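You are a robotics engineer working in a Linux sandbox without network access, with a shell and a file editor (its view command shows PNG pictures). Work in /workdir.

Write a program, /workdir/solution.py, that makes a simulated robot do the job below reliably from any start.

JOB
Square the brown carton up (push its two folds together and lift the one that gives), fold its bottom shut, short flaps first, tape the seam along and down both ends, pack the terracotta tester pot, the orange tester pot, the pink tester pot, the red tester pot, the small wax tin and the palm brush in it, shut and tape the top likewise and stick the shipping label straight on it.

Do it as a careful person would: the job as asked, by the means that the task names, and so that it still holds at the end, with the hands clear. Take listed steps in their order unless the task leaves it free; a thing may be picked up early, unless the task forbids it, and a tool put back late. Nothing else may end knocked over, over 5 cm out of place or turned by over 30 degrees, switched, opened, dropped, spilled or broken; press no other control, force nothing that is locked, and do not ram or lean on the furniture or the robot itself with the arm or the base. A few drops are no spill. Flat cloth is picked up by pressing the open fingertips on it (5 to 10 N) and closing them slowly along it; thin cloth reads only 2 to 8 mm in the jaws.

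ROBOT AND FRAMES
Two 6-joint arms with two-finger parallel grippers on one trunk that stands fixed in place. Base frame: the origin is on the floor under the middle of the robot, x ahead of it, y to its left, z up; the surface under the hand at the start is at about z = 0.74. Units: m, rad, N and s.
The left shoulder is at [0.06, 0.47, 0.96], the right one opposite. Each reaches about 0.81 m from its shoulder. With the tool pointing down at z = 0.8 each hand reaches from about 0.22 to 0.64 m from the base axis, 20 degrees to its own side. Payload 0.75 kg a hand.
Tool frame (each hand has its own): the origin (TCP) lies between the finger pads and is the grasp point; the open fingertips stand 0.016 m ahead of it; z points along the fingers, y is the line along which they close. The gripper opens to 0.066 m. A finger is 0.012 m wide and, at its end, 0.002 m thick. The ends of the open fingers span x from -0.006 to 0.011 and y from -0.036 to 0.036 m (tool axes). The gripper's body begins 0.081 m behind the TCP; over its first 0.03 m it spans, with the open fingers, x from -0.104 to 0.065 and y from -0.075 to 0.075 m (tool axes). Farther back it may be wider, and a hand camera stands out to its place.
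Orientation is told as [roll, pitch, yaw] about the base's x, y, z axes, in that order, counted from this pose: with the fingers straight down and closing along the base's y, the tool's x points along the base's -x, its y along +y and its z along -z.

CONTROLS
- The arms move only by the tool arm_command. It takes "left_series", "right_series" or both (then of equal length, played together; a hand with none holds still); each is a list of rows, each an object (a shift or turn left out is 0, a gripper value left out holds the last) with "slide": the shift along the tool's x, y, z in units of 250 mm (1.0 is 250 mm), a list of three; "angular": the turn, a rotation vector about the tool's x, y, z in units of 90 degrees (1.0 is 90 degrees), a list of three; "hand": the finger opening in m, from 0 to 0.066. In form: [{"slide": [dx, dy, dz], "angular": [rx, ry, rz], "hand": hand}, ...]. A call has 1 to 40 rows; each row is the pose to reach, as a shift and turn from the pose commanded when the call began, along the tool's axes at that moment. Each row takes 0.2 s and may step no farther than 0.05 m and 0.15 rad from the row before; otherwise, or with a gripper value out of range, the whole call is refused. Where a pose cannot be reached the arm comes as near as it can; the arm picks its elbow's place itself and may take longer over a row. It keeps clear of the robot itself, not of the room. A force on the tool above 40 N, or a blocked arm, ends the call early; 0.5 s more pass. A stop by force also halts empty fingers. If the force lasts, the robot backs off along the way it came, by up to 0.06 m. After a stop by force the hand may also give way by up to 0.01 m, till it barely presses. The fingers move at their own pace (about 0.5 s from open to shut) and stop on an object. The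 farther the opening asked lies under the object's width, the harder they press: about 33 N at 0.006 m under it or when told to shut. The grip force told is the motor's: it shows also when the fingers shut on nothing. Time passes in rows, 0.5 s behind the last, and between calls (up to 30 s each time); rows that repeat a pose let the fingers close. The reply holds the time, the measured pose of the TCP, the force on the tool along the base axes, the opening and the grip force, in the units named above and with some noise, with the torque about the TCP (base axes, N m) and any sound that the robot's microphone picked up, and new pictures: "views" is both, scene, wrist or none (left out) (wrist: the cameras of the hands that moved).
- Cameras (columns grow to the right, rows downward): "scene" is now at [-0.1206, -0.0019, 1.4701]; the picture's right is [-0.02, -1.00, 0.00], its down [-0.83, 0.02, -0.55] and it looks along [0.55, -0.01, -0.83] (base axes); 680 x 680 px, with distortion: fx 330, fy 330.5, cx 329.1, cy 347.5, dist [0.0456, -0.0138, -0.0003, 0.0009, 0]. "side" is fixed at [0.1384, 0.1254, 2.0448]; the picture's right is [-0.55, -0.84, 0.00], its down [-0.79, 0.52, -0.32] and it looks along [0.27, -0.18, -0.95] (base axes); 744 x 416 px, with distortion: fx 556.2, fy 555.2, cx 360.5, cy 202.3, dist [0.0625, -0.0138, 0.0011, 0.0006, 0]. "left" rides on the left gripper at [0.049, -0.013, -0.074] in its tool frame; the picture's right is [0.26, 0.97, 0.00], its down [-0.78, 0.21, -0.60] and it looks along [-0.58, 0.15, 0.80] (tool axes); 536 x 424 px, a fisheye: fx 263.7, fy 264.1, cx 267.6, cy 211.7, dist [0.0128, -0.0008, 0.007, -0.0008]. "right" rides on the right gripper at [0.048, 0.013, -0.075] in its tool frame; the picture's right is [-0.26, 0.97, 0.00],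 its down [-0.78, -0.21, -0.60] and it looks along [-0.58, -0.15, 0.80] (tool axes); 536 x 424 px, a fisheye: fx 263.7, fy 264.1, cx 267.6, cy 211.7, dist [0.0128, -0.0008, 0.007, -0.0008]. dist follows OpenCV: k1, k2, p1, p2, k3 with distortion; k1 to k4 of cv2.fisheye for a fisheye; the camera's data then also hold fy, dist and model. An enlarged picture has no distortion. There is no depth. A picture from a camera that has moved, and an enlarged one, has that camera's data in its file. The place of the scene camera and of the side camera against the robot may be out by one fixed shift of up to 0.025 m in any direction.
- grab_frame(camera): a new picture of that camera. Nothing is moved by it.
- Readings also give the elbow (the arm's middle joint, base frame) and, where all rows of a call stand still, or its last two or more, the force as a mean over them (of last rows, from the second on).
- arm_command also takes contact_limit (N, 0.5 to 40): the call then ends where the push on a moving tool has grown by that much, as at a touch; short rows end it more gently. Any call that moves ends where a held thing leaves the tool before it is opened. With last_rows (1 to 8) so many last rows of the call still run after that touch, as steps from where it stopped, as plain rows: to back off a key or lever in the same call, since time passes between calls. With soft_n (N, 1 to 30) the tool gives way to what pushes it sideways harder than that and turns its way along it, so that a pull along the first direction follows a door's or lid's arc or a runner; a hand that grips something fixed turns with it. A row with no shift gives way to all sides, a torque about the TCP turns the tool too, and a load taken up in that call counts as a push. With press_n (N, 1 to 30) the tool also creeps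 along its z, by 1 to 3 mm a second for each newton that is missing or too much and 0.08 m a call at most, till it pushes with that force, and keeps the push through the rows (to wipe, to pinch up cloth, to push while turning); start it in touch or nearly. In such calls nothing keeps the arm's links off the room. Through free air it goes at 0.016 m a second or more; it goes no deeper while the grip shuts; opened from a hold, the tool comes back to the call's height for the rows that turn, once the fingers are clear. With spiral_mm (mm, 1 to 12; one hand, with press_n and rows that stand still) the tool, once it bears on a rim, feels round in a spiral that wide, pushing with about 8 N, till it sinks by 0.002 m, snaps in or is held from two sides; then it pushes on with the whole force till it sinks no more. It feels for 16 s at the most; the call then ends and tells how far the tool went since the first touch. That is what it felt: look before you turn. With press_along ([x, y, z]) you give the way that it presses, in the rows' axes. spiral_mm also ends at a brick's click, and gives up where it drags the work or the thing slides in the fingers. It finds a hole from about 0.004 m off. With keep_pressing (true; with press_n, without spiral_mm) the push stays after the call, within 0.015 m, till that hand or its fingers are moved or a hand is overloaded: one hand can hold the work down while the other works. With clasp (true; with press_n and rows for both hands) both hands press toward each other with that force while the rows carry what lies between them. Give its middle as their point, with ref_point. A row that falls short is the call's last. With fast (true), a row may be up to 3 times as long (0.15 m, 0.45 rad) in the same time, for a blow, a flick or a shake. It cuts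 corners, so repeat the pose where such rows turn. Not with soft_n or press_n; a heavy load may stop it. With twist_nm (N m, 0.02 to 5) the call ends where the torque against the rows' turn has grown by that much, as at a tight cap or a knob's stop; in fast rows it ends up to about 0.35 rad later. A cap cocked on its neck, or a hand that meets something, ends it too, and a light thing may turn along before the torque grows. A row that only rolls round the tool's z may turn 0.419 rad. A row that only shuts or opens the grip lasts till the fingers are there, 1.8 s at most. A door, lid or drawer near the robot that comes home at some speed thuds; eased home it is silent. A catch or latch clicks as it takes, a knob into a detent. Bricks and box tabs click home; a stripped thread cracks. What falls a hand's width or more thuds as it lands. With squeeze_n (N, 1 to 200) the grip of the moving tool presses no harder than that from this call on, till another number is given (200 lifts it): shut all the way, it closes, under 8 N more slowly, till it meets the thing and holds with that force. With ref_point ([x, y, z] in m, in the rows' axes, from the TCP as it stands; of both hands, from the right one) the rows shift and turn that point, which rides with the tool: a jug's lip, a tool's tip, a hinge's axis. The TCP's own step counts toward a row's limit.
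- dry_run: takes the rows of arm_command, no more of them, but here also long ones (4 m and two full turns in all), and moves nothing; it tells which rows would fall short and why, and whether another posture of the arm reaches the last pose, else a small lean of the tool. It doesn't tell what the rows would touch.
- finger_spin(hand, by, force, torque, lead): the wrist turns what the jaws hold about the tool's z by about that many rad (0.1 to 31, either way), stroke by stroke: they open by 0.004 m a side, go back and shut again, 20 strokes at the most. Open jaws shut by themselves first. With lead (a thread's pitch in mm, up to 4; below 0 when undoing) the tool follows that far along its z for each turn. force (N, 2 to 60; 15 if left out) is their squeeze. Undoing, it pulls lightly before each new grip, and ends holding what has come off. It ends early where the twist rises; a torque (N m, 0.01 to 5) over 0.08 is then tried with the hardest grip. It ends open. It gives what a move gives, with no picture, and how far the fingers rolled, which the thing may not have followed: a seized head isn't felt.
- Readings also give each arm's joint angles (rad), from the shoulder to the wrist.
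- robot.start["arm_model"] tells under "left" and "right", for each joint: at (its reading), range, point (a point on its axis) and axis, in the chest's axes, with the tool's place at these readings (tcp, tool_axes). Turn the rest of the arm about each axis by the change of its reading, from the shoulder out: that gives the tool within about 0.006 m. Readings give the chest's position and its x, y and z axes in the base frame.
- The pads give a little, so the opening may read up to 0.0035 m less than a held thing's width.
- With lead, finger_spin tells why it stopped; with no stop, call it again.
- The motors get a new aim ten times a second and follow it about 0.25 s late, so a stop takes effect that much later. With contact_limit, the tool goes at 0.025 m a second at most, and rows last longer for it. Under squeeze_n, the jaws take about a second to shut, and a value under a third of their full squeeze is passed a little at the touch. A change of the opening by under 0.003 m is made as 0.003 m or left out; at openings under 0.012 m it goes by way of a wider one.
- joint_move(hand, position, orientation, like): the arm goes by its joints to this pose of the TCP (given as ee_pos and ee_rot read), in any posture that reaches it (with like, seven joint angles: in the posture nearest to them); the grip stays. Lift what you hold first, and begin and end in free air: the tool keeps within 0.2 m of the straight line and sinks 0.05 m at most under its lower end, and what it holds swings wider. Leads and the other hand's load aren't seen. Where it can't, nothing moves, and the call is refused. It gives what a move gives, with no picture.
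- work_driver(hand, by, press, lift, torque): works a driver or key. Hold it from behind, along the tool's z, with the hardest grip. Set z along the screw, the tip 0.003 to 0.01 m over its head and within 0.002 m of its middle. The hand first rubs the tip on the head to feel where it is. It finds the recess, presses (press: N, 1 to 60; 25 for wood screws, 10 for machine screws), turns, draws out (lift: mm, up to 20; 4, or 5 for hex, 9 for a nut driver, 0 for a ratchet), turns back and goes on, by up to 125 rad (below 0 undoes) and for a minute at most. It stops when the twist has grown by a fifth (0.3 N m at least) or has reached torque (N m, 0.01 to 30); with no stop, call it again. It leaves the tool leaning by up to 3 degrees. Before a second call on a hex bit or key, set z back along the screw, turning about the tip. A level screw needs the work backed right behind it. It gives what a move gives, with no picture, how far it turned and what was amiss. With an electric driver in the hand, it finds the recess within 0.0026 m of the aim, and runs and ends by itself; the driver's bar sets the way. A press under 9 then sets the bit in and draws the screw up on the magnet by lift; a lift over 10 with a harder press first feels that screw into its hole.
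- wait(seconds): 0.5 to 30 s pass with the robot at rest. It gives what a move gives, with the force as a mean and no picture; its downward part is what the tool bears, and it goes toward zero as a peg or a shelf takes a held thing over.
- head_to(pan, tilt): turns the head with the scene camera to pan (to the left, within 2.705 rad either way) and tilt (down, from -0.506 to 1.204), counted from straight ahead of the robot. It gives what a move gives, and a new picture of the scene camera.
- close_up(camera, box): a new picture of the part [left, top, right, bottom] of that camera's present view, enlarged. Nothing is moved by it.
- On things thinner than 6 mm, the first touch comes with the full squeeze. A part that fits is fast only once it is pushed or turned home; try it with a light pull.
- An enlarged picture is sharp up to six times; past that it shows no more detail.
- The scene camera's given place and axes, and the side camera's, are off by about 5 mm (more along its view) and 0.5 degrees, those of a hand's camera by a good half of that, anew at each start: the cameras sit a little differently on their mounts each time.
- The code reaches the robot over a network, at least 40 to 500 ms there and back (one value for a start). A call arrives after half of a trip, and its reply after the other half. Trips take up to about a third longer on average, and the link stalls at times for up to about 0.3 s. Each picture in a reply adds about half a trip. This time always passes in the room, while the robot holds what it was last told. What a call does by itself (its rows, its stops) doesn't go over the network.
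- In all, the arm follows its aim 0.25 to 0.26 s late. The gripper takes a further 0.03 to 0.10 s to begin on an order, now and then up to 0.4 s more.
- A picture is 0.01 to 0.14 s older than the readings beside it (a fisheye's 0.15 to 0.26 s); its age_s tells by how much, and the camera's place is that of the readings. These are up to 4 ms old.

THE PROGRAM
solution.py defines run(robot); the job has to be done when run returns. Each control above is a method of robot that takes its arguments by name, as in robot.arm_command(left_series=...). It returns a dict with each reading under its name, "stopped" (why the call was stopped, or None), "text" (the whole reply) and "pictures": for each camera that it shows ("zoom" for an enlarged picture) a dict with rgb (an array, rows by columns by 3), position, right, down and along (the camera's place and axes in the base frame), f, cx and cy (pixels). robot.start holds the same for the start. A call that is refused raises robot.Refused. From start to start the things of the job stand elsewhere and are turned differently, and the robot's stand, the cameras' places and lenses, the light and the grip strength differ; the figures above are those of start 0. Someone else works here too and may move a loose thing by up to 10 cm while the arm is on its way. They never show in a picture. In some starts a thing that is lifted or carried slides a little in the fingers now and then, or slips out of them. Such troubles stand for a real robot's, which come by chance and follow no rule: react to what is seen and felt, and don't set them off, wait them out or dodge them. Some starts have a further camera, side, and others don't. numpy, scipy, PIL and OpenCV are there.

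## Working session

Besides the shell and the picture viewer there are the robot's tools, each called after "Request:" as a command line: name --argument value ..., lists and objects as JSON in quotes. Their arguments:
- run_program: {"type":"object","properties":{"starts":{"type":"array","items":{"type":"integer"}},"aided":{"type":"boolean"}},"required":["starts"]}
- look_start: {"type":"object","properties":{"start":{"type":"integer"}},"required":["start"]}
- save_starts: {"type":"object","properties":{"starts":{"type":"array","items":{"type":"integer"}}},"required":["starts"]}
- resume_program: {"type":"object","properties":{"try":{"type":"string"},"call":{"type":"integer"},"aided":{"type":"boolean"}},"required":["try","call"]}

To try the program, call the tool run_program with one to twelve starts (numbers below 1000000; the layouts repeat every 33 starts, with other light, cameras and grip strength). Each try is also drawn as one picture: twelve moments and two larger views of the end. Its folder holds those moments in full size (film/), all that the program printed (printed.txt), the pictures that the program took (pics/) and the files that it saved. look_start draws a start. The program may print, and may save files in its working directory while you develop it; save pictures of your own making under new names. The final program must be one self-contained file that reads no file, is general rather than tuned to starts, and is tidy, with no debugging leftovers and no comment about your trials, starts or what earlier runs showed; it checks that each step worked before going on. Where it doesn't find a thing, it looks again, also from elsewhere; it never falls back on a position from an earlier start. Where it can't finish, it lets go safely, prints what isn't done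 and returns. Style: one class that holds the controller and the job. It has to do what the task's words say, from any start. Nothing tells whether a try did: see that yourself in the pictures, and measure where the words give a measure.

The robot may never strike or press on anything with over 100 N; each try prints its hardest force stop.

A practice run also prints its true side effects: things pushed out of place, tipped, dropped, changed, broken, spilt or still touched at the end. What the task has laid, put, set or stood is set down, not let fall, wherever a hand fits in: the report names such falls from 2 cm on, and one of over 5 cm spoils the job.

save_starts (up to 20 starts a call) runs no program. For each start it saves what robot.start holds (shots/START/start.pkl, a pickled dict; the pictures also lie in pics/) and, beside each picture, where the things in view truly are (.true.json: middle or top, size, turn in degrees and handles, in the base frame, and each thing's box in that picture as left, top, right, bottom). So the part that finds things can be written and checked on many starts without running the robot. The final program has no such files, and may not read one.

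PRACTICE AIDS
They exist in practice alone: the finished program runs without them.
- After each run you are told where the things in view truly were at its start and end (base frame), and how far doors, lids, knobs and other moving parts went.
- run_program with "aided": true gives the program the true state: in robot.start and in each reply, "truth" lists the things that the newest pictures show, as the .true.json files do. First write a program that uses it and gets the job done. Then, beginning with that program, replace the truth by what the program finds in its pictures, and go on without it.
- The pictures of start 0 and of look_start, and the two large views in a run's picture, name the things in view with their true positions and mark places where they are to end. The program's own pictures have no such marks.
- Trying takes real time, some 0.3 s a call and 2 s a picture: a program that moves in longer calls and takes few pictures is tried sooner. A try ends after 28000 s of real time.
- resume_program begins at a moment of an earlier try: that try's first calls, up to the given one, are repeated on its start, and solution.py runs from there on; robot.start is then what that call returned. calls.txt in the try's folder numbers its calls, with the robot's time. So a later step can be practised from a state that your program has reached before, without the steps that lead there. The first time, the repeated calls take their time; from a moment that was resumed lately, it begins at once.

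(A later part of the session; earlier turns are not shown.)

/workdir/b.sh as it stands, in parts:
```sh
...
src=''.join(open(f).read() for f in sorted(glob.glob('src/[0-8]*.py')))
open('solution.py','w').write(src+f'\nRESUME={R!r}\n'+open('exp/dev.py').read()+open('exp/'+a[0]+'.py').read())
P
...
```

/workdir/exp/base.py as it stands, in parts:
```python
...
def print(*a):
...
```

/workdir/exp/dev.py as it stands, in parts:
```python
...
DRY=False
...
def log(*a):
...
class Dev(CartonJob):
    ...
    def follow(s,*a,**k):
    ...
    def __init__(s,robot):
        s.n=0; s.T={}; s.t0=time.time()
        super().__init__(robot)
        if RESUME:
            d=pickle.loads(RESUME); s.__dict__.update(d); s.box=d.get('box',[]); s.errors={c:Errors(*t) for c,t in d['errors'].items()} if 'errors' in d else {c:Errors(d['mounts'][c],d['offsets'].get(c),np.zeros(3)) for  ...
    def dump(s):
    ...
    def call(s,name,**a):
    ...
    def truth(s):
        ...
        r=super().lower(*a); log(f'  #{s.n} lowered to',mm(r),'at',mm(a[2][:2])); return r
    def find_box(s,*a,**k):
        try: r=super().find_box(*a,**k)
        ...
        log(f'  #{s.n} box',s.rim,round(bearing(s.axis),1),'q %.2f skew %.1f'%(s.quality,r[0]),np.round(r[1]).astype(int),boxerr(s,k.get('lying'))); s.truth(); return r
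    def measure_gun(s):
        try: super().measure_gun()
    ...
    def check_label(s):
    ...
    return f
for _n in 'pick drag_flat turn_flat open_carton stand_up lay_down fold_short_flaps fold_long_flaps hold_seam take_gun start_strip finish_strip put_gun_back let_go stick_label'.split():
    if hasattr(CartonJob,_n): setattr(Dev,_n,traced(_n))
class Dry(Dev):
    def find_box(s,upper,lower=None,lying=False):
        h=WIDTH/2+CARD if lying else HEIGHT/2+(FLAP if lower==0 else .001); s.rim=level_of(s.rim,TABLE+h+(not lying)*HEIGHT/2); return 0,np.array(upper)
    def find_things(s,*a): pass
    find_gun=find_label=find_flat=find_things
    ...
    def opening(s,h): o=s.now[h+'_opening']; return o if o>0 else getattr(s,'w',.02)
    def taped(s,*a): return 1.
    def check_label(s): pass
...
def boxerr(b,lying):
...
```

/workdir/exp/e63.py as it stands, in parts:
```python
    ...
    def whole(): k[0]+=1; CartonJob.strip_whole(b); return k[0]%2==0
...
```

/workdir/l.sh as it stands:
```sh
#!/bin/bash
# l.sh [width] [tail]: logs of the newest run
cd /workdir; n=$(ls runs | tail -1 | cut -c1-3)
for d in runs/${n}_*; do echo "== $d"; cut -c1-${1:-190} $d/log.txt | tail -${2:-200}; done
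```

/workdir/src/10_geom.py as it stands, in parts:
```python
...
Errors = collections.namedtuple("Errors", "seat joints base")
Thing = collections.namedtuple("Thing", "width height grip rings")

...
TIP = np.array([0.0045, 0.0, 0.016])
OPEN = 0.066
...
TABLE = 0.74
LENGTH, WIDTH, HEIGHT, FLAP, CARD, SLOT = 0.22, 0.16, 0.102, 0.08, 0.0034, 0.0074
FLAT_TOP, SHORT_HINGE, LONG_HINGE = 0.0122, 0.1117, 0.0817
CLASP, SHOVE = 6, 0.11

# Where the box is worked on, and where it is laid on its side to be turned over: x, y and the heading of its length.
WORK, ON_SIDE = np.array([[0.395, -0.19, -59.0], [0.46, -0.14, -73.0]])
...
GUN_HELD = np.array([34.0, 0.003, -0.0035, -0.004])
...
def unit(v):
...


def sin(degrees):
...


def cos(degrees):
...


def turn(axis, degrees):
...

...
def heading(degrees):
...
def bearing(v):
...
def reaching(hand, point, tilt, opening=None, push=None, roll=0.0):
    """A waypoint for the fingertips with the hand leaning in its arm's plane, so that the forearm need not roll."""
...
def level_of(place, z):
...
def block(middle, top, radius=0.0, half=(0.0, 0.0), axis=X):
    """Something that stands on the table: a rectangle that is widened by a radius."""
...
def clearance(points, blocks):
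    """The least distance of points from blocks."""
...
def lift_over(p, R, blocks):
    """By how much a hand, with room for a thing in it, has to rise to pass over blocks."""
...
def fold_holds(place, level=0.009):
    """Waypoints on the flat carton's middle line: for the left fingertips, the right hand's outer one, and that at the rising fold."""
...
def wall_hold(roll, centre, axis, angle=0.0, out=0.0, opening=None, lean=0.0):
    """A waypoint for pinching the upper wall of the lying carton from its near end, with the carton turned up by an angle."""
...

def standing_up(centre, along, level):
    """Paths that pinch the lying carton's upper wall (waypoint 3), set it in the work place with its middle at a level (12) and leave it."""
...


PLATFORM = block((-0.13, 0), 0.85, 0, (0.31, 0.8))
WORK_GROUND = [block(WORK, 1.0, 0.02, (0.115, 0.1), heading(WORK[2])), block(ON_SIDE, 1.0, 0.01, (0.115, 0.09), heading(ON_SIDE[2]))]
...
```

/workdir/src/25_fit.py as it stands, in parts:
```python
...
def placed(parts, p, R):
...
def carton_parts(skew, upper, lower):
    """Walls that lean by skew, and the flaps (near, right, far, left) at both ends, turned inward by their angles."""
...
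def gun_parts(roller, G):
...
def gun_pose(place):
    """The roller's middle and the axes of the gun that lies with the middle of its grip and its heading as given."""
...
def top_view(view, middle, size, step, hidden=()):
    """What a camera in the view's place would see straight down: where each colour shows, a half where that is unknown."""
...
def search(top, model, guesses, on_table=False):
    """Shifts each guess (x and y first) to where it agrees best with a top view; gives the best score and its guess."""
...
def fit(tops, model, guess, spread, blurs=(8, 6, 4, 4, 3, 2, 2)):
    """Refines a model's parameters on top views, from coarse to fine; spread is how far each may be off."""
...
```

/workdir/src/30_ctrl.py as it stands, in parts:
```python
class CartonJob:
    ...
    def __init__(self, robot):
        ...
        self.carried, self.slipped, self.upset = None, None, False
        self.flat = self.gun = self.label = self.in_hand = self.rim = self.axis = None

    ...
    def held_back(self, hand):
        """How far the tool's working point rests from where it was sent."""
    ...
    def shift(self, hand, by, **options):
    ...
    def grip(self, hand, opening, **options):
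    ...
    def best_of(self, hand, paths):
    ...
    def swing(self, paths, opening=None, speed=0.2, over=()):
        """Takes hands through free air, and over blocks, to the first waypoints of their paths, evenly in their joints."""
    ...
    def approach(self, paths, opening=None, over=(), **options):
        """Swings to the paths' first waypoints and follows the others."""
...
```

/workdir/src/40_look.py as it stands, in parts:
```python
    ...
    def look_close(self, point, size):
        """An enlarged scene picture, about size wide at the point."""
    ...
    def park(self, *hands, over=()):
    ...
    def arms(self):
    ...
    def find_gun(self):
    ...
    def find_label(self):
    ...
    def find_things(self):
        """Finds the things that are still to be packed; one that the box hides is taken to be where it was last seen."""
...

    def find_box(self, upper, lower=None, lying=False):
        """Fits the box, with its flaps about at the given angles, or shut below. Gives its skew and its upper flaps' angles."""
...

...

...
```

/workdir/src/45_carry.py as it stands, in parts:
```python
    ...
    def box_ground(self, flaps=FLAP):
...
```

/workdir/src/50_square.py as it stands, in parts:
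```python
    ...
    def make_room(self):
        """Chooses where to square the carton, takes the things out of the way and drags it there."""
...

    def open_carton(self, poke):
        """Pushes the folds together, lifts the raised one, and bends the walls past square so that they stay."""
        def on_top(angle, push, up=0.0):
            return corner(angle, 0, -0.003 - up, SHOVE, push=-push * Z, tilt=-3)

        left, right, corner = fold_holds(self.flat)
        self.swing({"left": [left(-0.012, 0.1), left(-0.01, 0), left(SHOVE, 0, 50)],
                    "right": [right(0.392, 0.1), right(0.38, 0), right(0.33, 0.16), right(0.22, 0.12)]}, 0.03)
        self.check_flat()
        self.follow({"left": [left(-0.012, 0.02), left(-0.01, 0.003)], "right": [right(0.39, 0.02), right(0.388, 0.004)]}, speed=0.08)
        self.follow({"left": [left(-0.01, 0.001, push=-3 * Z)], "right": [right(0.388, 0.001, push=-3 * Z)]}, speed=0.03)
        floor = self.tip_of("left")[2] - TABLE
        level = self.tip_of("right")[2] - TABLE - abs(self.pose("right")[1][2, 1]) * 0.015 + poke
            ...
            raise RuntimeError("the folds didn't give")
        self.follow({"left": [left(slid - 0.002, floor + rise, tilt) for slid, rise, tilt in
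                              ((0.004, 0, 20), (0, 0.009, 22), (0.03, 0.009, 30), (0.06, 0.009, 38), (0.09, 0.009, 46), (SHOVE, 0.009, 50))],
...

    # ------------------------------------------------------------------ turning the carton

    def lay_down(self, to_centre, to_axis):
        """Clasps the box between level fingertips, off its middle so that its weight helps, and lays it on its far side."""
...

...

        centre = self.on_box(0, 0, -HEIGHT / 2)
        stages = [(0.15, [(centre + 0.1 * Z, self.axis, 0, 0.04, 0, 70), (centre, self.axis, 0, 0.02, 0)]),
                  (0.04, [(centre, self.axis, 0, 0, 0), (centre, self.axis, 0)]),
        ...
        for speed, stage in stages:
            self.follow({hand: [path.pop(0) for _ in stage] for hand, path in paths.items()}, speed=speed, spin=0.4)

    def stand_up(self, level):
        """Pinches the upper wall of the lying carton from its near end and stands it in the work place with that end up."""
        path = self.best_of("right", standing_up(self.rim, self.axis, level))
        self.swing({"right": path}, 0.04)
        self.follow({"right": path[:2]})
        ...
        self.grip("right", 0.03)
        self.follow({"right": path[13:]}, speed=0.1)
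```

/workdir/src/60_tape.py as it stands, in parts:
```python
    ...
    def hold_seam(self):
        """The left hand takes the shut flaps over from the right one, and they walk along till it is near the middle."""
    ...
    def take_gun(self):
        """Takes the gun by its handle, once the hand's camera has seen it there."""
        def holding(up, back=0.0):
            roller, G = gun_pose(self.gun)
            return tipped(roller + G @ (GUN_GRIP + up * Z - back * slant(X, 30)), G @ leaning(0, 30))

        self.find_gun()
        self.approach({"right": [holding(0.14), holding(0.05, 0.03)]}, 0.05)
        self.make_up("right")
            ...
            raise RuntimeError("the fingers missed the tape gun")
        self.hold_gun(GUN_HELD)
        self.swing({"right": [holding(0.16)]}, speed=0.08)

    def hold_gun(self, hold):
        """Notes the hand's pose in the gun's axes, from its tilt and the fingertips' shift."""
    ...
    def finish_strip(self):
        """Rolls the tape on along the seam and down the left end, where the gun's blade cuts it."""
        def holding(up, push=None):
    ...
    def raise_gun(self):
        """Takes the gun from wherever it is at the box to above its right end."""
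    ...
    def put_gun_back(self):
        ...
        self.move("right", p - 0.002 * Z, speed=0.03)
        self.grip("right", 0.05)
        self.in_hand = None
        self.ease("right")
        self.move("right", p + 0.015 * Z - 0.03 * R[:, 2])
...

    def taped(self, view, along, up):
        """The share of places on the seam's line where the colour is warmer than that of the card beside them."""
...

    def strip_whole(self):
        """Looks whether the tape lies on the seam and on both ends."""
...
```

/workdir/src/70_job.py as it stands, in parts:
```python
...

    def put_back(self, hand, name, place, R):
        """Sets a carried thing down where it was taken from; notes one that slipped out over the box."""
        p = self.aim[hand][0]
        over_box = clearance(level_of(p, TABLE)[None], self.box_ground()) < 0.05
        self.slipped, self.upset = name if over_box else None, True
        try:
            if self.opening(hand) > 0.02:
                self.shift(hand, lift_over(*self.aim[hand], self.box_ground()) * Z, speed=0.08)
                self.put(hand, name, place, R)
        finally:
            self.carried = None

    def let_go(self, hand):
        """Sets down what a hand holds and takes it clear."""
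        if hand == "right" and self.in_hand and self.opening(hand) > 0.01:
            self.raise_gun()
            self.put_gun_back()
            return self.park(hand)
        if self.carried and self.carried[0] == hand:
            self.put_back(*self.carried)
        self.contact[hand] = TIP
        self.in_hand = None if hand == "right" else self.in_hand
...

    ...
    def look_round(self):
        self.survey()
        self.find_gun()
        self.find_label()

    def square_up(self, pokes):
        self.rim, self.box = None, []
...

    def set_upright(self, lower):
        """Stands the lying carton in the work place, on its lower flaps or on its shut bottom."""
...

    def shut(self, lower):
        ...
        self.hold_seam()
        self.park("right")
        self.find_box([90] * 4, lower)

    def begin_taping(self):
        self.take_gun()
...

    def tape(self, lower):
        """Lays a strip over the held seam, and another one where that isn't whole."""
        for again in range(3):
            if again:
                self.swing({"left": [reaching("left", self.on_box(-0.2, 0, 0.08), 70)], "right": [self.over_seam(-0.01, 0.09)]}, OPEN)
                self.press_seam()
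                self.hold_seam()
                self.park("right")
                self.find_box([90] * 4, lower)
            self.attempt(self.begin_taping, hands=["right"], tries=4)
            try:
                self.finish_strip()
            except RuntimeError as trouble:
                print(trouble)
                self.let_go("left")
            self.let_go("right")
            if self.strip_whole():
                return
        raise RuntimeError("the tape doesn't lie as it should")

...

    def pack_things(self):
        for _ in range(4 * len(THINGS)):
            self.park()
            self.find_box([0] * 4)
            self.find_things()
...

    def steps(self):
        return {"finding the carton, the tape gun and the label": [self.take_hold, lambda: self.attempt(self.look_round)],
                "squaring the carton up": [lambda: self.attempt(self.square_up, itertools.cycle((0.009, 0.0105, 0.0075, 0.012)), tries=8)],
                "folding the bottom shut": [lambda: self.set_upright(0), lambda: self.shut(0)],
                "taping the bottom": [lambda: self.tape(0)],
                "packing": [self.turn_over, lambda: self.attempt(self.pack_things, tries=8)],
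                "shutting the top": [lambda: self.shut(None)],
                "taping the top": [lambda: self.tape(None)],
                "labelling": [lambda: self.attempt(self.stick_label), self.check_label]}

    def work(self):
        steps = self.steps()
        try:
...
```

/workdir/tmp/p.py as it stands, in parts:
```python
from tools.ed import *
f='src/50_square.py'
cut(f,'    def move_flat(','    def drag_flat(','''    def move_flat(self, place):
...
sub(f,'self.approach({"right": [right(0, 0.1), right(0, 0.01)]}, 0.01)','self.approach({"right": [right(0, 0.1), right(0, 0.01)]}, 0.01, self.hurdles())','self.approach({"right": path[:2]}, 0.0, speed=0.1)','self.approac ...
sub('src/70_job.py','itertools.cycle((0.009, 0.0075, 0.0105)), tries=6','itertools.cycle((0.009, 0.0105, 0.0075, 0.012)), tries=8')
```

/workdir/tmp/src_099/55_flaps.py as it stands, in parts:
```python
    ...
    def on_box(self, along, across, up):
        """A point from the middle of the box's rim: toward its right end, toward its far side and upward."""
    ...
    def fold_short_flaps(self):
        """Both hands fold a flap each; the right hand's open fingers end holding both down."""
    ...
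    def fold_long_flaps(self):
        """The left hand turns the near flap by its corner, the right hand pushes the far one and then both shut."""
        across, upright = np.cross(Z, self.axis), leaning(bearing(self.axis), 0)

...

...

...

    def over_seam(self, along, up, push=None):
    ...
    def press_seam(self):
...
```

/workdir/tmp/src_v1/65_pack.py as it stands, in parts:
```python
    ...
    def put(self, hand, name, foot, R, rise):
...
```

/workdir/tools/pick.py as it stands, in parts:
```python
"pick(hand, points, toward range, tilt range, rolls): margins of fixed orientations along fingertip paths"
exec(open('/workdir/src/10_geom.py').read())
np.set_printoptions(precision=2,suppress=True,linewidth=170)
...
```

View /workdir/tmp/m.png

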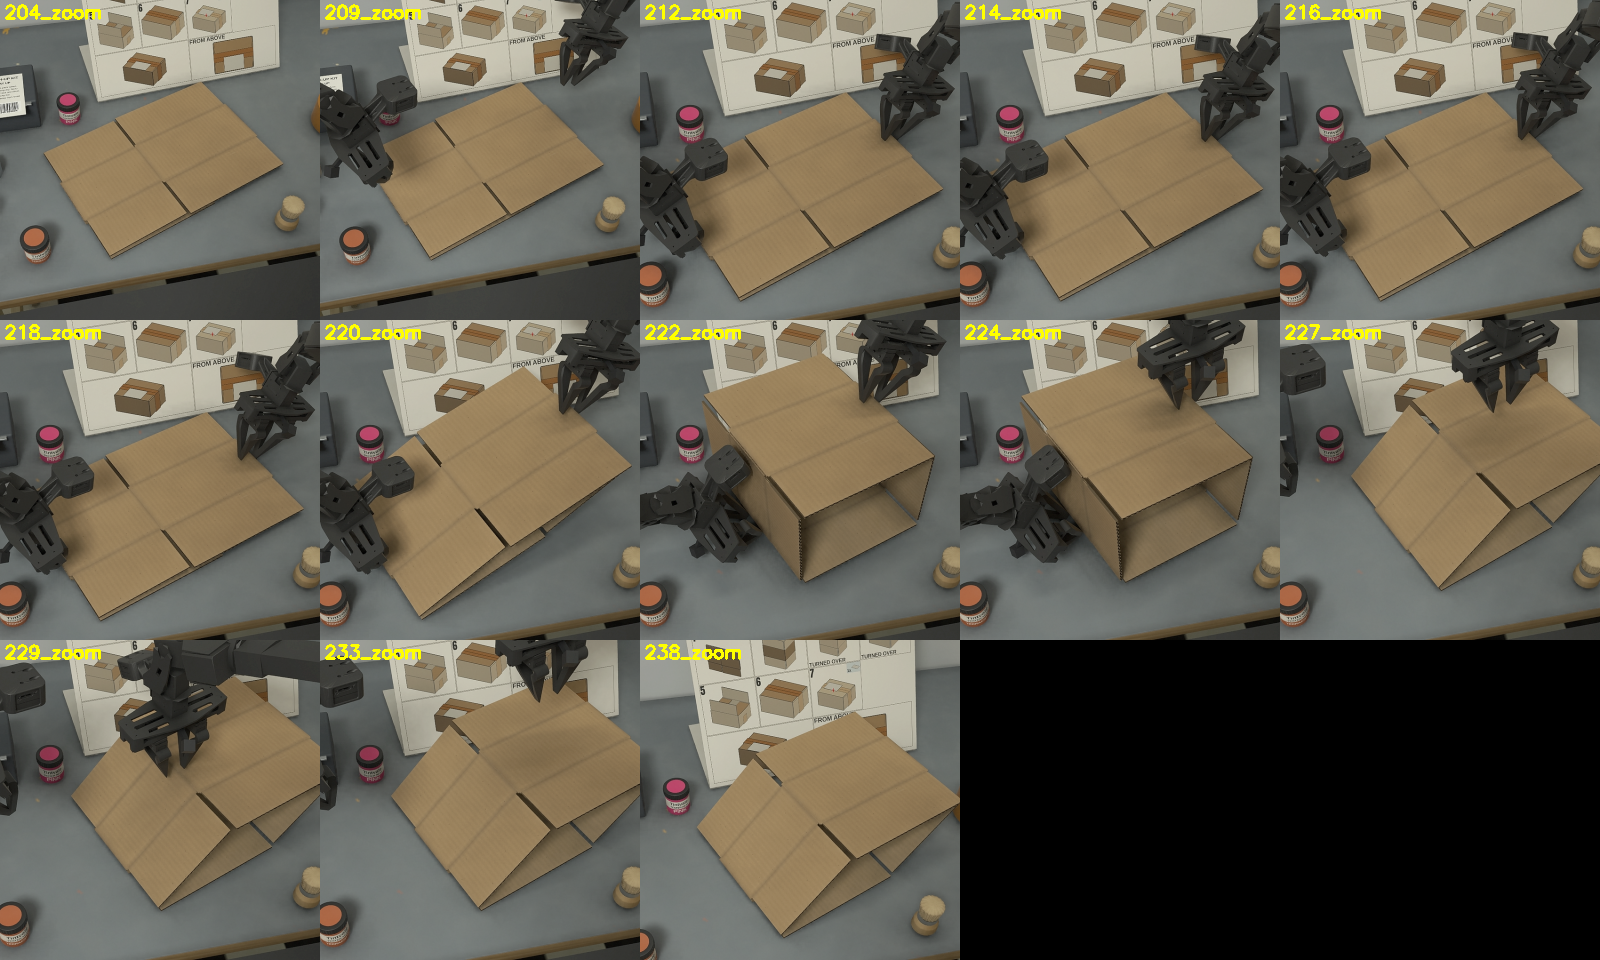

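```bash
cd /workdir && cat > tmp/e.py <<'E'
from tools.ed import *
f='src/50_square.py'
cut(f,'    def open_carton(','''        left, right, corner = fold_holds(self.flat)
        self.swing({"left": [left(-0.012, 0.1), left(-0.01, 0)''','''    def open_carton(self, poke):
        """Pushes the folds together, lifts the raised one and bends the walls over."""
''')
cut(f,'''        self.follow({"left": [left(slid - 0.002''','    # ------------------------------------------------------------------ turning the carton','''        self.bend_walls(45, floor, level)

    def reopen_carton(self, skew):
        """Takes a carton that has sprung half shut between its folds again."""
        angle, level = 90 - skew, 0.012
        self.flat = np.r_[(self.rim + WIDTH / 2 * (1 - sin(skew)) * self.axis)[:2], bearing(self.axis)]
        left, right, corner = fold_holds(self.flat, level)
        tilt = np.interp(angle, *WALL_TILTS)
        self.swing({"left": [left(-0.03, 0.1, tilt), left(-0.01, 0.01, tilt), left(SHOVE, 0.01, 50)],
                    "right": [corner(angle, -0.02, -0.06), corner(angle, -0.02), corner(95, 0, slid=SHOVE)]}, 0.03, over=self.box_ground(0))
        self.follow({"left": [left(-0.025, 0.01, tilt), left(-0.004, 0.01, tilt)], "right": [corner(angle, -0.02, 0.004), corner(angle, 0, 0.004)]},
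                    speed=0.05)
        self.bend_walls(angle, 0.001, level)

    def bend_walls(self, start, floor, level):
        """Raises the walls from an angle and holds them past square for a while, so that they stay."""
        def on_top(angle, push, up=0.0):
            return corner(angle, 0, -0.003 - up, SHOVE, push=-push * Z, tilt=-3)

        left, right, corner = fold_holds(self.flat, level)
        steps = [(max(angle, start), *more) for angle, *more in
                 ((56, 0.002, 0), (66, 0.004, 0.03), (76, 0.006, 0.06), (86, 0.006, 0.09), (95, 0.006, SHOVE))]
        self.rim, self.axis = level_of(self.flat + 0.03 * heading(self.flat[2]), TABLE), heading(self.flat[2])
        self.follow({"right": [corner(steps[0][0], 0.004, 0.002)]}, speed=0.05)
        self.follow({"left": [left(slid - 0.002, floor + 0.009, np.interp(angle, *WALL_TILTS)) for angle, _, slid in steps],
                     "right": [corner(angle, 0.004, down, slid) for angle, down, slid in steps]}, speed=0.05)
        self.follow({"right": [corner(100, 0.004, 0.006, SHOVE, push=-6 * Z), on_top(100, 9), on_top(103, 13)]})
        self.follow({"left": [left(SHOVE - 0.04, 0.02, 50), left(SHOVE - 0.06, 0.08, 45), left(SHOVE - 0.16, 0.2, 20)]})
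        if self.held_back("right")[2] < -0.015:
            raise RuntimeError("the carton sprang back")
        self.follow({"right": [on_top(110, 9), on_top(120, 5), on_top(127, 3), on_top(133, 2.5)]}, speed=0.05)
        self.call("wait", seconds=30)
        self.follow({"right": [on_top(125, 0), on_top(115, 0), on_top(105, 0, 0.004), on_top(100, 0, 0.06)]}, speed=0.05)
        self.park()

''')
sub('src/10_geom.py','CLASP, SHOVE = 6, 0.11\n','''CLASP, SHOVE = 6, 0.11
WALL_TILTS = (56, 86, 95), (22, 46, 50)
''')
f='src/70_job.py'
cut(f,'    def square_up(','    def set_upright','''    def skew(self):
        """By how much the lying carton is out of square; None where it isn't open."""
        if self.rim is not None:
            with contextlib.suppress(RuntimeError):
                return self.find_box([0] * 4, 0, lying=True)[0]
        return None

    def square_up(self, pokes):
        skew = self.skew()
        if skew is None or skew > 75:
            self.rim, self.box = None, []
            self.make_room()
            self.open_carton(next(pokes))
        elif skew > 10:
            self.reopen_carton(skew)
        if abs(self.find_box([0] * 4, 0, lying=True)[0]) > 12:
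            raise RuntimeError("the carton didn't stay square")

''')
sub('exp/dev.py',"turn_flat open_carton","turn_flat open_carton reopen_carton")
E
PYTHONPATH=. python3 tmp/e.py; cat > exp/e81.py <<'E'
def script(b):
    b.quiet=False; b.watch=(level_of(b.flat,.8),.5)
    if DRY: b.reopen_carton(46)
    else: b.square_up(iter([.009]))
E
./b.sh e81 102_3 191
```

```text
runs/102_start3 191
DRY t=9 ['rip']
#195 !! reopen_carton: the left hand can't reach [ 0.423 -0.094  0.776]
line 2006, in run line 2064, in script line 1356, in reopen_carton line 1907, in follow line 825, in follow line 1939, in play line 802, in play line 784, in led_rows RuntimeError: the left hand can't reach [ 0.423 -0.094  0.776]
end #195 t=9 real=0
```

```bash
cd /workdir && cat > tmp/e.py <<'E'
from tools.ed import *
f='src/50_square.py'
cut(f,'        self.bend_walls(45, floor, level)','''        self.follow({"right": [corner(100, 0.004''','''        self.rim, self.axis = level_of(self.flat + 0.03 * heading(self.flat[2]), TABLE), heading(self.flat[2])
        self.follow({"left": [left(slid - 0.002, floor + rise, tilt) for slid, rise, tilt in
                              ((0.004, 0, 20), (0, 0.009, 22), (0.03, 0.009, 30), (0.06, 0.009, 38), (0.09, 0.009, 46), (SHOVE, 0.009, 50))],
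                     "right": [corner(angle, 0.004, down, slid) for angle, down, slid in
                               ((55, 0.002, 0), (56, 0.002, 0), (66, 0.004, 0.03), (76, 0.006, 0.06), (86, 0.006, 0.09), (95, 0.006, SHOVE))]},
                    speed=0.05)
        self.bend_walls(level)

    def reopen_carton(self, skew):
        """Takes a carton that has sprung half shut between its folds again."""
        self.flat = np.r_[(self.rim + (WIDTH / 2 * (1 - sin(skew)) - SHOVE) * self.axis)[:2], bearing(self.axis)]
        left, _, corner = fold_holds(self.flat)
        raising = [corner(angle, 0.004, 0.005, SHOVE) for angle in np.linspace(90 - skew, 95, 6)]
        self.approach({"left": [left(SHOVE - 0.04, 0.1, 45), left(SHOVE - 0.025, 0.01, 50), left(SHOVE - 0.002, 0.01, 50)],
                       "right": [corner(90 - skew, -0.02, down, SHOVE) for down in (-0.06, 0.005)] + raising[:1]},
                      0.03, self.box_ground(0), speed=0.06)
        self.follow({"right": raising[1:]}, speed=0.05)
        self.bend_walls(0.009)

    def bend_walls(self, level):
        """The right fingertips take the raised walls over from the left ones and hold them past square, so that they stay."""
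        def on_top(angle, push, up=0.0):
            return corner(angle, 0, -0.003 - up, SHOVE, push=-push * Z, tilt=-3)

        left, _, corner = fold_holds(self.flat, level)
''')
sub(f,'lifts the raised one and bends the walls over.','lifts the raised one and shoves the carton along till its walls stand.')
sub('src/10_geom.py','WALL_TILTS = (56, 86, 95), (22, 46, 50)\n','')
E
PYTHONPATH=. python3 tmp/e.py; ./b.sh e81 102_3 192
```

```text
runs/102_start3 192
DRY t=22  ['rip']
   #203 heard ['rip']
#203 t=22 l tip=[0.381 0.031 0.949] d=[3 1 9] dR=[-1 -1  0] F=[0 0 0] o=40.0 g=0
   #204 heard ['rip']
#204 !! reopen_carton: the carton sprang back
line 2004, in run line 2062, in script line 1362, in reopen_carton line 1373, in bend_walls RuntimeError: the carton sprang back
end #204 t=22 real=0
```

```bash
cd /workdir && sed -i 's/^    def taped(s,\*a): return 1\./&\n    def held_back(s,h): return np.zeros(3)/' exp/dev.py && ./b.sh e81 102_3 192
```

```text
runs/102_start3 192
DRY t=67 ok
```

Request:
resume_program --try "102_start3" --call 192 --aided true

```text
start 3: the program ran to its end; ended at 511 s after 23 calls; force stops 0; side effects: none; picture: runs/122_start3/film.png
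truly, at the start (base frame, m): brown carton middle [0.402, -0.207, 0.742], turned -60.0 degrees; terracotta tester pot middle [0.314, 0.043, 0.766], turned -68.0 degrees; brown carton inside top [0.364, -0.229, 0.823], turned -60.0 degrees; orange tester pot middle [0.292, 0.152, 0.766], turned -49.0 degrees; pink tester pot middle [0.423, 0.022, 0.766], turned -81.0 degrees; red tester pot middle [0.39, 0.132, 0.766], turned -46.0 degrees; small wax tin middle [0.497, 0.121, 0.754], turned 28.0 degrees; palm brush middle [0.534, -0.029, 0.771], turned -21.0 degrees; shipping label middle [0.621, 0.074, 0.815], turned -90.0 degrees; brown carton left bottom flap middle [0.311, -0.224, 0.748], turned to 0.0 degrees (shut 90.0, open 0.0); brown carton left wall middle [0.387, -0.181, 0.748], turned to 2.0 degrees (shut 90.0, open 0.0); brown carton front bottom flap middle [0.323, -0.252, 0.742], turned to 0.0 degrees (shut 90.0, open 0.0); brown carton left top flap middle [0.463, -0.137, 0.748], turned to 0.0 degrees (shut 90.0, open 0.0); brown carton back bottom flap middle [0.403, -0.391, 0.751], turned to 0.0 degrees (shut 90.0, open 0.0); brown carton front top flap middle [0.481, -0.161, 0.742], turned to 0.0 degrees (shut 90.0, open 0.0); brown carton back wall middle [0.482, -0.345, 0.751], turned to 178.0 degrees (shut 90.0, open 0.0)
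truly, at the end (base frame, m): brown carton middle [0.481, -0.227, 0.742], turned -69.0 degrees; terracotta tester pot middle [0.314, 0.043, 0.766], turned -68.0 degrees; brown carton inside top [0.439, -0.243, 0.823], turned -69.0 degrees; orange tester pot middle [0.292, 0.152, 0.766], turned -49.0 degrees; pink tester pot middle [0.611, -0.046, 0.766], turned -85.0 degrees; red tester pot middle [0.39, 0.132, 0.766], turned -46.0 degrees; small wax tin middle [0.497, 0.121, 0.754], turned 28.0 degrees; palm brush middle [0.29, -0.384, 0.771], turned 8.0 degrees; shipping label middle [0.621, 0.074, 0.815], turned -90.0 degrees; brown carton right bottom flap middle [0.438, -0.358, 0.823], turned to -0.0 degrees (shut 90.0, open 0.0); brown carton back bottom flap middle [0.392, -0.251, 0.905], turned to 0.1 degrees (shut 90.0, open 0.0); red tape gun middle [0.455, -0.582, 0.769], turned -12.0 degrees; brown carton right wall middle [0.519, -0.327, 0.824], turned to 93.2 degrees (shut 90.0, open 0.0); spindle middle [0.365, -0.815, 0.808], turned -90.0 degrees; brown carton back wall middle [0.477, -0.218, 0.905], turned to 86.8 degrees (shut 90.0, open 0.0); brown carton front bottom flap middle [0.395, -0.259, 0.742], turned to 0.2 degrees (shut 90.0, open 0.0)
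truly, parts that move: brown carton left bottom flap turns from 90 (shut) to 0 (open) degrees: 0 at the start, 0 to 0 on the way, 0 at the end; brown carton left wall turns from 90 (shut) to 0 (open) degrees: 2 at the start, 2 to 109.6 on the way, 93.2 at the end; brown carton front bottom flap turns from 90 (shut) to 0 (open) degrees: 0 at the start, 0 to 0.2 on the way, 0.2 at the end; brown carton left top flap turns from 90 (shut) to 0 (open) degrees: 0 at the start, 0 to 0 on the way, 0 at the end; brown carton back bottom flap turns from 90 (shut) to 0 (open) degrees: 0 at the start, 0 to 0.1 on the way, 0.1 at the end; brown carton front top flap turns from 90 (shut) to 0 (open) degrees: 0 at the start, 0 to 0.2 on the way, 0.2 at the end; brown carton back wall turns from 90 (shut) to 0 (open) degrees: 178 at the start, 45 to 178 on the way, 86.8 at the end; brown carton right bottom flap turns from 90 (shut) to 0 (open) degrees: -0 at the start, -0 to -0 on the way, -0 at the end
```

```bash
cd /workdir && ./l.sh 130 70 | sed 's/brown carton.*| B/B/; s/red tape.*| B/B/'; python3 tools/m.py last -k zoom -c 5 -s 280
```

```text
== runs/122_start3
  #193 box [ 0.491 -0.278  0.823] -70.0 q 0.86 skew 47.7 [-1  7  1  0] err 0 -5 29 -1.1 n4
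  @193 Bb=0 Bw=140 Fb=0 Lb=0 Rb=-0
#193 t=434 real=1 > reopen_carton 47.684
#194 t=441 l tip=[ 0.418 -0.081  0.839] d=[-1  0 -1] dR=[0 0 0] F=[-7  8  2] o=30.1 g=0
#196 t=446 r tip=[ 0.551 -0.443  0.916] d=[ 0  0 -1] dR=[0 0 0] F=[-12   1  -2] o=30.1 g=0
#198 t=450 l tip=[ 0.432 -0.116  0.751] d=[0 1 1] dR=[0 0 0] F=[-7  9  7] o=39.9 g=0
#198 t=450 r tip=[ 0.544 -0.423  0.853] d=[ 1 -2  0] dR=[0 0 0] F=[13 -2 -1] o=30.1 g=1
  @199 Bb=0 Bt=-0 Bw=140 Lb=0 Lt=0 Lw=40 Rb=-0
#200 t=454 r tip=[ 0.499 -0.297  0.908] d=[2 0 4] dR=[1 0 0] F=[9 1 3] o=29.7 g=0
  @201 Bw=81 Lb=0 Lt=0 Lw=99 Rb=-0 Rt=-0 Rw=99
#202 t=458 r tip=[ 0.498 -0.293  0.905] d=[  7 -15   3] dR=[ 0  0 -2] F=[-4 -8 18] o=29.0 g=0
  @203 Bb=0 Bt=-0 Bw=80 Lb=0 Lt=0 Lw=100 Rw=100
#204 t=461 l tip=[0.377 0.029 0.937] d=[-1 -2 -3] dR=[0 0 0] F=[-1  0 -4] o=39.9 g=0
  @205 Bb=0 Bt=-0 Bw=70 Fb=0 Lw=110 Rb=-0 Rw=110
#206 t=464 r tip=[ 0.468 -0.21   0.861] d=[ 2 -1 -2] dR=[0 0 0] F=[-5 -4  3] o=30.1 g=0
  @207 Bb=0 Bt=-0 Bw=45 Ft=0 Rb=-0 Rt=-0 Rw=135
#209 t=499 r tip=[ 0.493 -0.285  0.961] d=[ 0  0 -2] dR=[0 0 0] F=[ 1  1 -3] o=30.1 g=0
  @210 Bb=0 Bt=-0 Bw=87 Lw=93 Rb=-0 Rt=-0 Rw=93
#211 t=505 l tip=[0.296 0.42  0.984] d=[1 0 0] dR=[0 0 0] F=[ 6 -2  1] o=66.1 g=0
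#213 t=510 r tip=[ 0.277 -0.521  0.983] d=[ 1 -1 -1] dR=[0 0 0] F=[5 0 1] o=66.1 g=0
  #215 box [ 0.483 -0.228  0.823] -67.4 q 0.83 skew 0.0 [-10   3   4  -4] err 7 1 0 1.4 n3
  @215 Bb=0 Bw=87 Fb=0 Rb=-0 Rw=93
end #215 t=510 real=68
runs/122_start3 8
```

```bash
cd /workdir; cp -r src src_bak122; cat > tmp/e.py <<'E'
from tools.ed import *
f='src/40_look.py'
cut(f,'    def find_box(',None,'''    def fit_box(self, shape, size):
        """Fits the box in a shape near where it was, or searches a picture that is over 0.5 m wide for it first."""
        height = WIDTH / 2 + CARD if shape.lying else HEIGHT / 2 + (FLAP if shape.lower == 0 else 0.001)

        def model(x):
            level = height * cos(x[3]) if shape.lying else height
            return placed(carton_parts(x[3], x[4:], [shape.lower] * 4), level_of(x, TABLE + level), turn(Z, x[2]) @ turn(X, 90 * shape.lying))

        middle = level_of(self.rim, TABLE + 1.4 * height)
        hidden, guess = self.arms() + gun_parts(*gun_pose(self.gun)), np.r_[middle[:2], bearing(self.axis), 0, shape.upper * 2]
        view = self.look_close(middle, size)
        if size > 0.5:
            turns = [guess + yaw * np.eye(8)[2] for yaw in range(-48, 49, 6)]
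            guess = search(top_view(view, middle, size, 0.004, hidden), model, turns)[1]
        x, quality = fit([top_view(view, level_of(guess, middle[2]), 0.5, 0.0012, hidden)], model, guess,
                         [0.02, 0.02, 10, 15 if shape.lying else 3] + [1 if angle == 90 else 8 for angle in shape.upper * 2],
                         (16, 12, 8, 8, 6, 4, 4, 3, 2, 2))
        return quality, shape, level_of(x, TABLE + height + (not shape.lying) * HEIGHT / 2), heading(x[2]), x[3], model(x)

    def find_box(self, *shapes):
        """Finds the box; gives the first shape where that fits well, else the one that fits best."""
        fits = [self.fit_box(shapes[0], 0.5)]
        if fits[0][0] < 0.8:
            fits += [self.fit_box(shape, 0.8) for shape in shapes]
        quality, shape, *found = max(fits, key=lambda entry: entry[0])
        if quality < 0.7:
            raise RuntimeError("the carton isn't as it should be")
        self.rim, self.axis, self.skew, self.box = found
        return shape
''')
sub('src/10_geom.py','''Thing = collections''','''Shape = collections.namedtuple("Shape", "upper lower lying", defaults=[False])
Thing = collections''','''CLASP, SHOVE = 6, 0.11
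''','''CLASP, SHOVE = 6, 0.11

# A shape of the box: the angles of its upper long and short flaps, that of the lower flaps, and whether it lies on its side.
UNFOLDED, SHORT_SPRUNG, ALL_SPRUNG, SHUT = (0, 0), (0, 50), (50, 60), (90, 90)
''')
cut('src/10_geom.py','def standing_up(','PLATFORM = block(','''def standing_up(centre, along, level, lying=True):
    """Paths that pinch a wall of the open carton (waypoint 3), set it in the work place with its middle at a level (12) and leave it."""
    goal, ahead, angle = level_of(WORK, level), heading(WORK[2]), 0 if lying else -90
    carrying = [(level_of(centre + t * (goal - centre), TABLE + 0.17), unit(along + t * (ahead - along)), angle - t * (90 + angle))
                for t in np.linspace(0, 1, 7)]
    setting = [(goal + 0.015 * Z, ahead, -90), (goal, ahead, -90), (goal, ahead, -90, 0.05, 0.03, 15), (goal, ahead, -90, 0.11, 0.03, 28)]
    return [[wall_hold(roll, *step) for step in [(centre + 0.1 * lying * Z, along, angle, 0.115, 0.04, lean), (centre, along, angle, 0.11, 0.04, lean),
                                                 (centre, along, angle, 0.04, 0.04, lean / 2), (centre, along, angle)] + carrying + setting]
            for lean in ((0, -10, -20, -30) if lying else (0, 15, 28)) for roll in (1, -1)]


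''')
f='src/50_square.py'
cut(f,'    def stand_up(','        self.swing({"right": path}, 0.04)','''    def stand_up(self, shape):
        """Pinches the upper wall of the lying carton from its near end, or that of the standing one, and stands it in the work place."""
        centre = self.rim - (not shape.lying) * HEIGHT / 2 * Z
        path = self.best_of("right", standing_up(centre, self.axis, TABLE + HEIGHT / 2 + (FLAP if shape.lower == 0 else 0.002), shape.lying))
''')
sub(f,'''        self.follow({"right": path[13:]}, speed=0.1)
''','''        self.follow({"right": path[13:]}, speed=0.1)
        self.rim, self.axis = level_of(WORK, TABLE), heading(WORK[2])
''','''    def lay_down(self, to_centre, to_axis):''','''    def lay_down(self):''',
'''        centre = self.on_box(0, 0, -HEIGHT / 2)
''','''        centre, to_centre, to_axis = self.on_box(0, 0, -HEIGHT / 2), level_of(ON_SIDE, TABLE + WIDTH / 2 + CARD), heading(ON_SIDE[2])
''','''speed=speed, spin=0.4)
''','''speed=speed, spin=0.4)
        self.rim, self.axis = to_centre, to_axis
''','''    def reopen_carton(self, skew):''','''    def reopen_carton(self):''','sin(skew)','sin(self.skew)','np.linspace(90 - skew','np.linspace(90 - self.skew','[corner(90 - skew','[corner(90 - self.skew')
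sub('src/30_ctrl.py','self.flat = self.gun = self.label = self.in_hand = self.rim = self.axis = None','''self.gun, self.gun_home, self.gun_away, self.in_hand = None, None, False, None
        self.flat = self.label = self.rim = self.axis = self.skew = None''')
f='src/60_tape.py'
sub(f,'[holding(0.14), holding(0.05, 0.03)]}, 0.05)','[holding(0.14), holding(0.05, 0.03)]}, 0.05, self.box_ground(0))',
'''        self.hold_gun(GUN_HELD)
''','''        self.hold_gun(GUN_HELD)
        self.gun_away = True
''','''        roller, G = gun_pose(self.gun)
        p, R = roller + G @ self.in_hand[0]''','''        roller, G = gun_pose(self.gun_home)
        p, R = roller + G @ self.in_hand[0]''','''        self.grip("right", 0.05)
        self.in_hand = None
''','''        self.grip("right", 0.05)
        self.gun, self.gun_away, self.in_hand = self.gun_home, False, None
''','''    def taped(self''','''    def tidy_gun(self):
        """Picks a gun that has slipped out of the hand up and lays it back in its place."""
        if self.gun_away:
            self.take_gun()
            self.put_gun_back()
            self.park("right")

    def taped(self''')
f='src/70_job.py'
cut(f,'    def put_back(','        self.contact[hand] = TIP','''    def put_back(self, hand, name, place, R):
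        """Sets a carried thing down where it was taken from; notes one that slipped out over the box."""
        self.upset = True
        if self.opening(hand) > 0.02:
            self.shift(hand, lift_over(*self.aim[hand], self.box_ground()) * Z, speed=0.08)
            self.put(hand, name, place, R)
        elif clearance(level_of(self.aim[hand][0], TABLE)[None], self.box_ground()) < 0.05:
            self.slipped = name
        self.carried = None

    def set_down(self, hand):
        if hand == "right" and self.in_hand and self.opening(hand) > 0.01:
            self.raise_gun()
            self.put_gun_back()
        elif self.carried and self.carried[0] == hand:
            self.put_back(*self.carried)

    def let_go(self, hand):
        """Sets down what a hand holds and takes it clear."""
        self.attempt(self.set_down, hand, hands=())
''')
sub(f,'''        self.find_gun()
        self.find_label()
''','''        self.find_gun()
        self.gun_home = self.gun
        self.find_label()
''')
cut(f,'    def skew(','    def begin_taping','''    def square_up(self, pokes):
        tube, opened = Shape(UNFOLDED, 0, True), False
        if self.rim is not None:
            with contextlib.suppress(RuntimeError):
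                opened = self.find_box(tube) and self.skew < 75
        if not opened:
            self.rim, self.box = None, []
            self.make_room()
            self.open_carton(next(pokes))
        elif self.skew > 12:
            self.reopen_carton()
        self.find_box(tube)
        if abs(self.skew) > 12:
            raise RuntimeError("the carton didn't stay square")

    def set_upright(self, lower):
        """Brings the carton into the work place with its open end up: onto its lower flaps, or over its side onto its shut bottom."""
        shapes = [Shape(SHUT, 0)] * (lower == 90) + [Shape(UNFOLDED, lower, True), Shape(UNFOLDED, lower)]
        expected = 0
        for _ in range(6):
            shape = self.find_box(shapes[expected], *shapes[:expected], *shapes[expected + 1:])
            off = np.linalg.norm((self.rim - WORK)[:2]) / 0.025 + abs(bearing(self.axis) - WORK[2]) / 12
            if shape == shapes[-1] and off < 1.2:
                return
            self.lay_down() if shape.upper == SHUT else self.stand_up(shape)
            self.park()
            expected = min(shapes.index(shape) + 1, len(shapes) - 1)
        raise RuntimeError("the carton doesn't stand in the work place")

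    def shut(self, lower):
        """Folds the upper flaps, or presses those down that are folded already, and leaves the left hand on the seam."""
        if self.find_box(*(Shape(upper, lower) for upper in (UNFOLDED, SHORT_SPRUNG, ALL_SPRUNG, SHUT))).upper in (UNFOLDED, SHORT_SPRUNG):
            self.fold_short_flaps()
            self.fold_long_flaps()
        else:
            self.swing({"left": [reaching("left", self.on_box(-0.2, 0, 0.08), 70)], "right": [self.over_seam(-0.01, 0.09)]}, OPEN)
        self.press_seam()
        self.hold_seam()
        self.park("right")
        self.find_box(Shape(SHUT, lower))

''')
cut(f,'    def tape(self','''    def pack_things''','''    def tape(self, lower):
        """Lays a strip over the held seam, and another one where that isn't whole."""
        for again in range(3):
            if again:
                self.attempt(self.shut, lower)
            self.attempt(self.begin_taping, hands=["right"], tries=4)
            try:
                self.finish_strip()
            except RuntimeError as trouble:
                print(trouble)
                self.let_go("left")
            self.let_go("right")
            self.attempt(self.tidy_gun, hands=["right"], tries=4)
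            if self.strip_whole():
                return
        raise RuntimeError("the tape doesn't lie as it should")

''')
sub(f,'self.find_box([0] * 4)','self.find_box(Shape(UNFOLDED, 90))')
cut(f,'    def steps(self)','''    def work(self)''','''    def steps(self):
        attempt = self.attempt
        return {"finding the carton, the tape gun and the label": [self.take_hold, lambda: attempt(self.look_round)],
                "squaring the carton up": [lambda: attempt(self.square_up, itertools.cycle((0.009, 0.0105, 0.0075, 0.012)), tries=8)],
                "folding the bottom shut": [lambda: attempt(self.set_upright, 0), lambda: attempt(self.shut, 0)],
                "taping the bottom": [lambda: self.tape(0)],
                "packing": [lambda: attempt(self.set_upright, 90), lambda: attempt(self.pack_things, tries=8)],
                "shutting the top": [lambda: attempt(self.shut, 90)],
                "taping the top": [lambda: self.tape(90)],
                "labelling": [lambda: attempt(self.stick_label)]}

''')
sub('src/55_flaps.py','''speed=0.08)
        self.press_seam()
''','''speed=0.08)
''','pushes the far one and then both shut','pushes the far one over it')
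sub('src/65_pack.py','''        self.park("right")

''','''        self.park("right")
        self.check_label()

''')
f='exp/dev.py'
cut(f,'    def find_box(s,*a,**k):','    def measure_gun','''    def fit_box(s,*a):
        r=super().fit_box(*a); s.qs+=' %.2f'%r[0]; return r
    def find_box(s,*a):
        s.qs=''
        try: r=super().find_box(*a)
        except RuntimeError: log('  q',s.qs); s.truth(); raise
        log(f'  #{s.n} box',s.rim,round(bearing(s.axis),1),'q%s skew %.1f'%(s.qs,s.skew),*tuple(r),boxerr(s,r.lying)); s.truth(); return r
''')
cut(f,'    def find_box(s,upper,lower','    def find_things(s,*a): pass','''    def find_box(s,shape,*a):
        h=WIDTH/2+CARD if shape.lying else HEIGHT/2+(FLAP if shape.lower==0 else .001); s.rim=level_of(s.rim,TABLE+h+(not shape.lying)*HEIGHT/2); s.skew=0; return shape
''')
sub(f,"s.quiet=True; s.rolling=False; s.t0","s.gun_home=d.get('gun_home',s.gun); s.gun_away=d.get('gun_away',s.in_hand is not None); s.quiet=True; s.rolling=False; s.t0")
E
PYTHONPATH=. python3 tmp/e.py; grep -h " box " runs/102_start*/log.txt | grep -o "q 0\.[0-9]*" | sort | uniq -c | tr '\n' ' '; grep -n "put_gun_back\|!!" runs/106_start13/log.txt runs/102_start13/log.txt runs/102_start1/log.txt | cut -c1-160
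cat > exp/e82.py <<'E'
def script(b):
    b.let_go('right'); b.attempt(b.tidy_gun,hands=['right'],tries=4); log(b.strip_whole()); b.find_gun(); log(b.gun_home)
E
./b.sh e82 106_13 399
```

```text
      1 q 0.78       2 q 0.84       1 q 0.85       6 q 0.86       4 q 0.87       3 q 0.88       3 q 0.89      22 q 0.90      10 q 0.91       3 q 0.92       8 q 0.93       7 q 0.94       1 q 0.95       5 q 0.96       7 q 0.97 runs/106_start13/log.txt:14:#395 t=777 real=90 > put_gun_back
runs/106_start13/log.txt:17:#399 !! put_gun_back: stopped in row 7 (right hand): the held thing left the tool; the commanded pose is now the measured one
runs/106_start13/log.txt:18:line 1951, in run line 2019, in script line 1595, in put_gun_back line 857, in swing line 876, in lead_joints line 1884, in play lin
runs/102_start13/log.txt:13:#97 !! pick: the palm brush is not where it was
runs/102_start13/log.txt:60:#317 t=614 real=556 > put_gun_back
runs/102_start13/log.txt:74:#406 t=806 real=762 > put_gun_back
runs/102_start13/log.txt:77:#410 !! put_gun_back: stopped in row 6 (right hand): the held thing left the tool; the commanded pose is now the measured one
runs/102_start13/log.txt:78:#410 !! let_go: stopped in row 6 (right hand): the held thing left the tool; the commanded pose is now the measured one
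runs/102_start1/log.txt:43:#251 t=588 real=543 > put_gun_back
runs/102_start1/log.txt:57:#340 t=797 real=764 > put_gun_back
runs/102_start1/log.txt:71:#429 t=1008 real=998 > put_gun_back
runs/102_start1/log.txt:74:#430 !! put_gun_back: stopped in row 14 (right hand): the held thing left the tool; the commanded pose is now the measured one
runs/102_start1/log.txt:75:#430 !! let_go: stopped in row 14 (right hand): the held thing left the tool; the commanded pose is now the measured one
runs/106_start13 399
the right hand can't reach [ 0.45  -0.569  1.02 ]; trying again
the right hand can't reach [ 0.45  -0.569  1.02 ]; trying again
DRY t=4   1.02 ]
in run line 2087, in script line 1787, in let_go line 1802, in attempt line 1780, in set_down line 1642, in raise_gun line 1576, in roll line 1927, in follow line 830, in follow line 1959, in play line 807, in play line 789, in led_rows RuntimeError: the right hand can't reach [ 0.45  -0.569  1.02 ]
end #402 t=4 real=0
```

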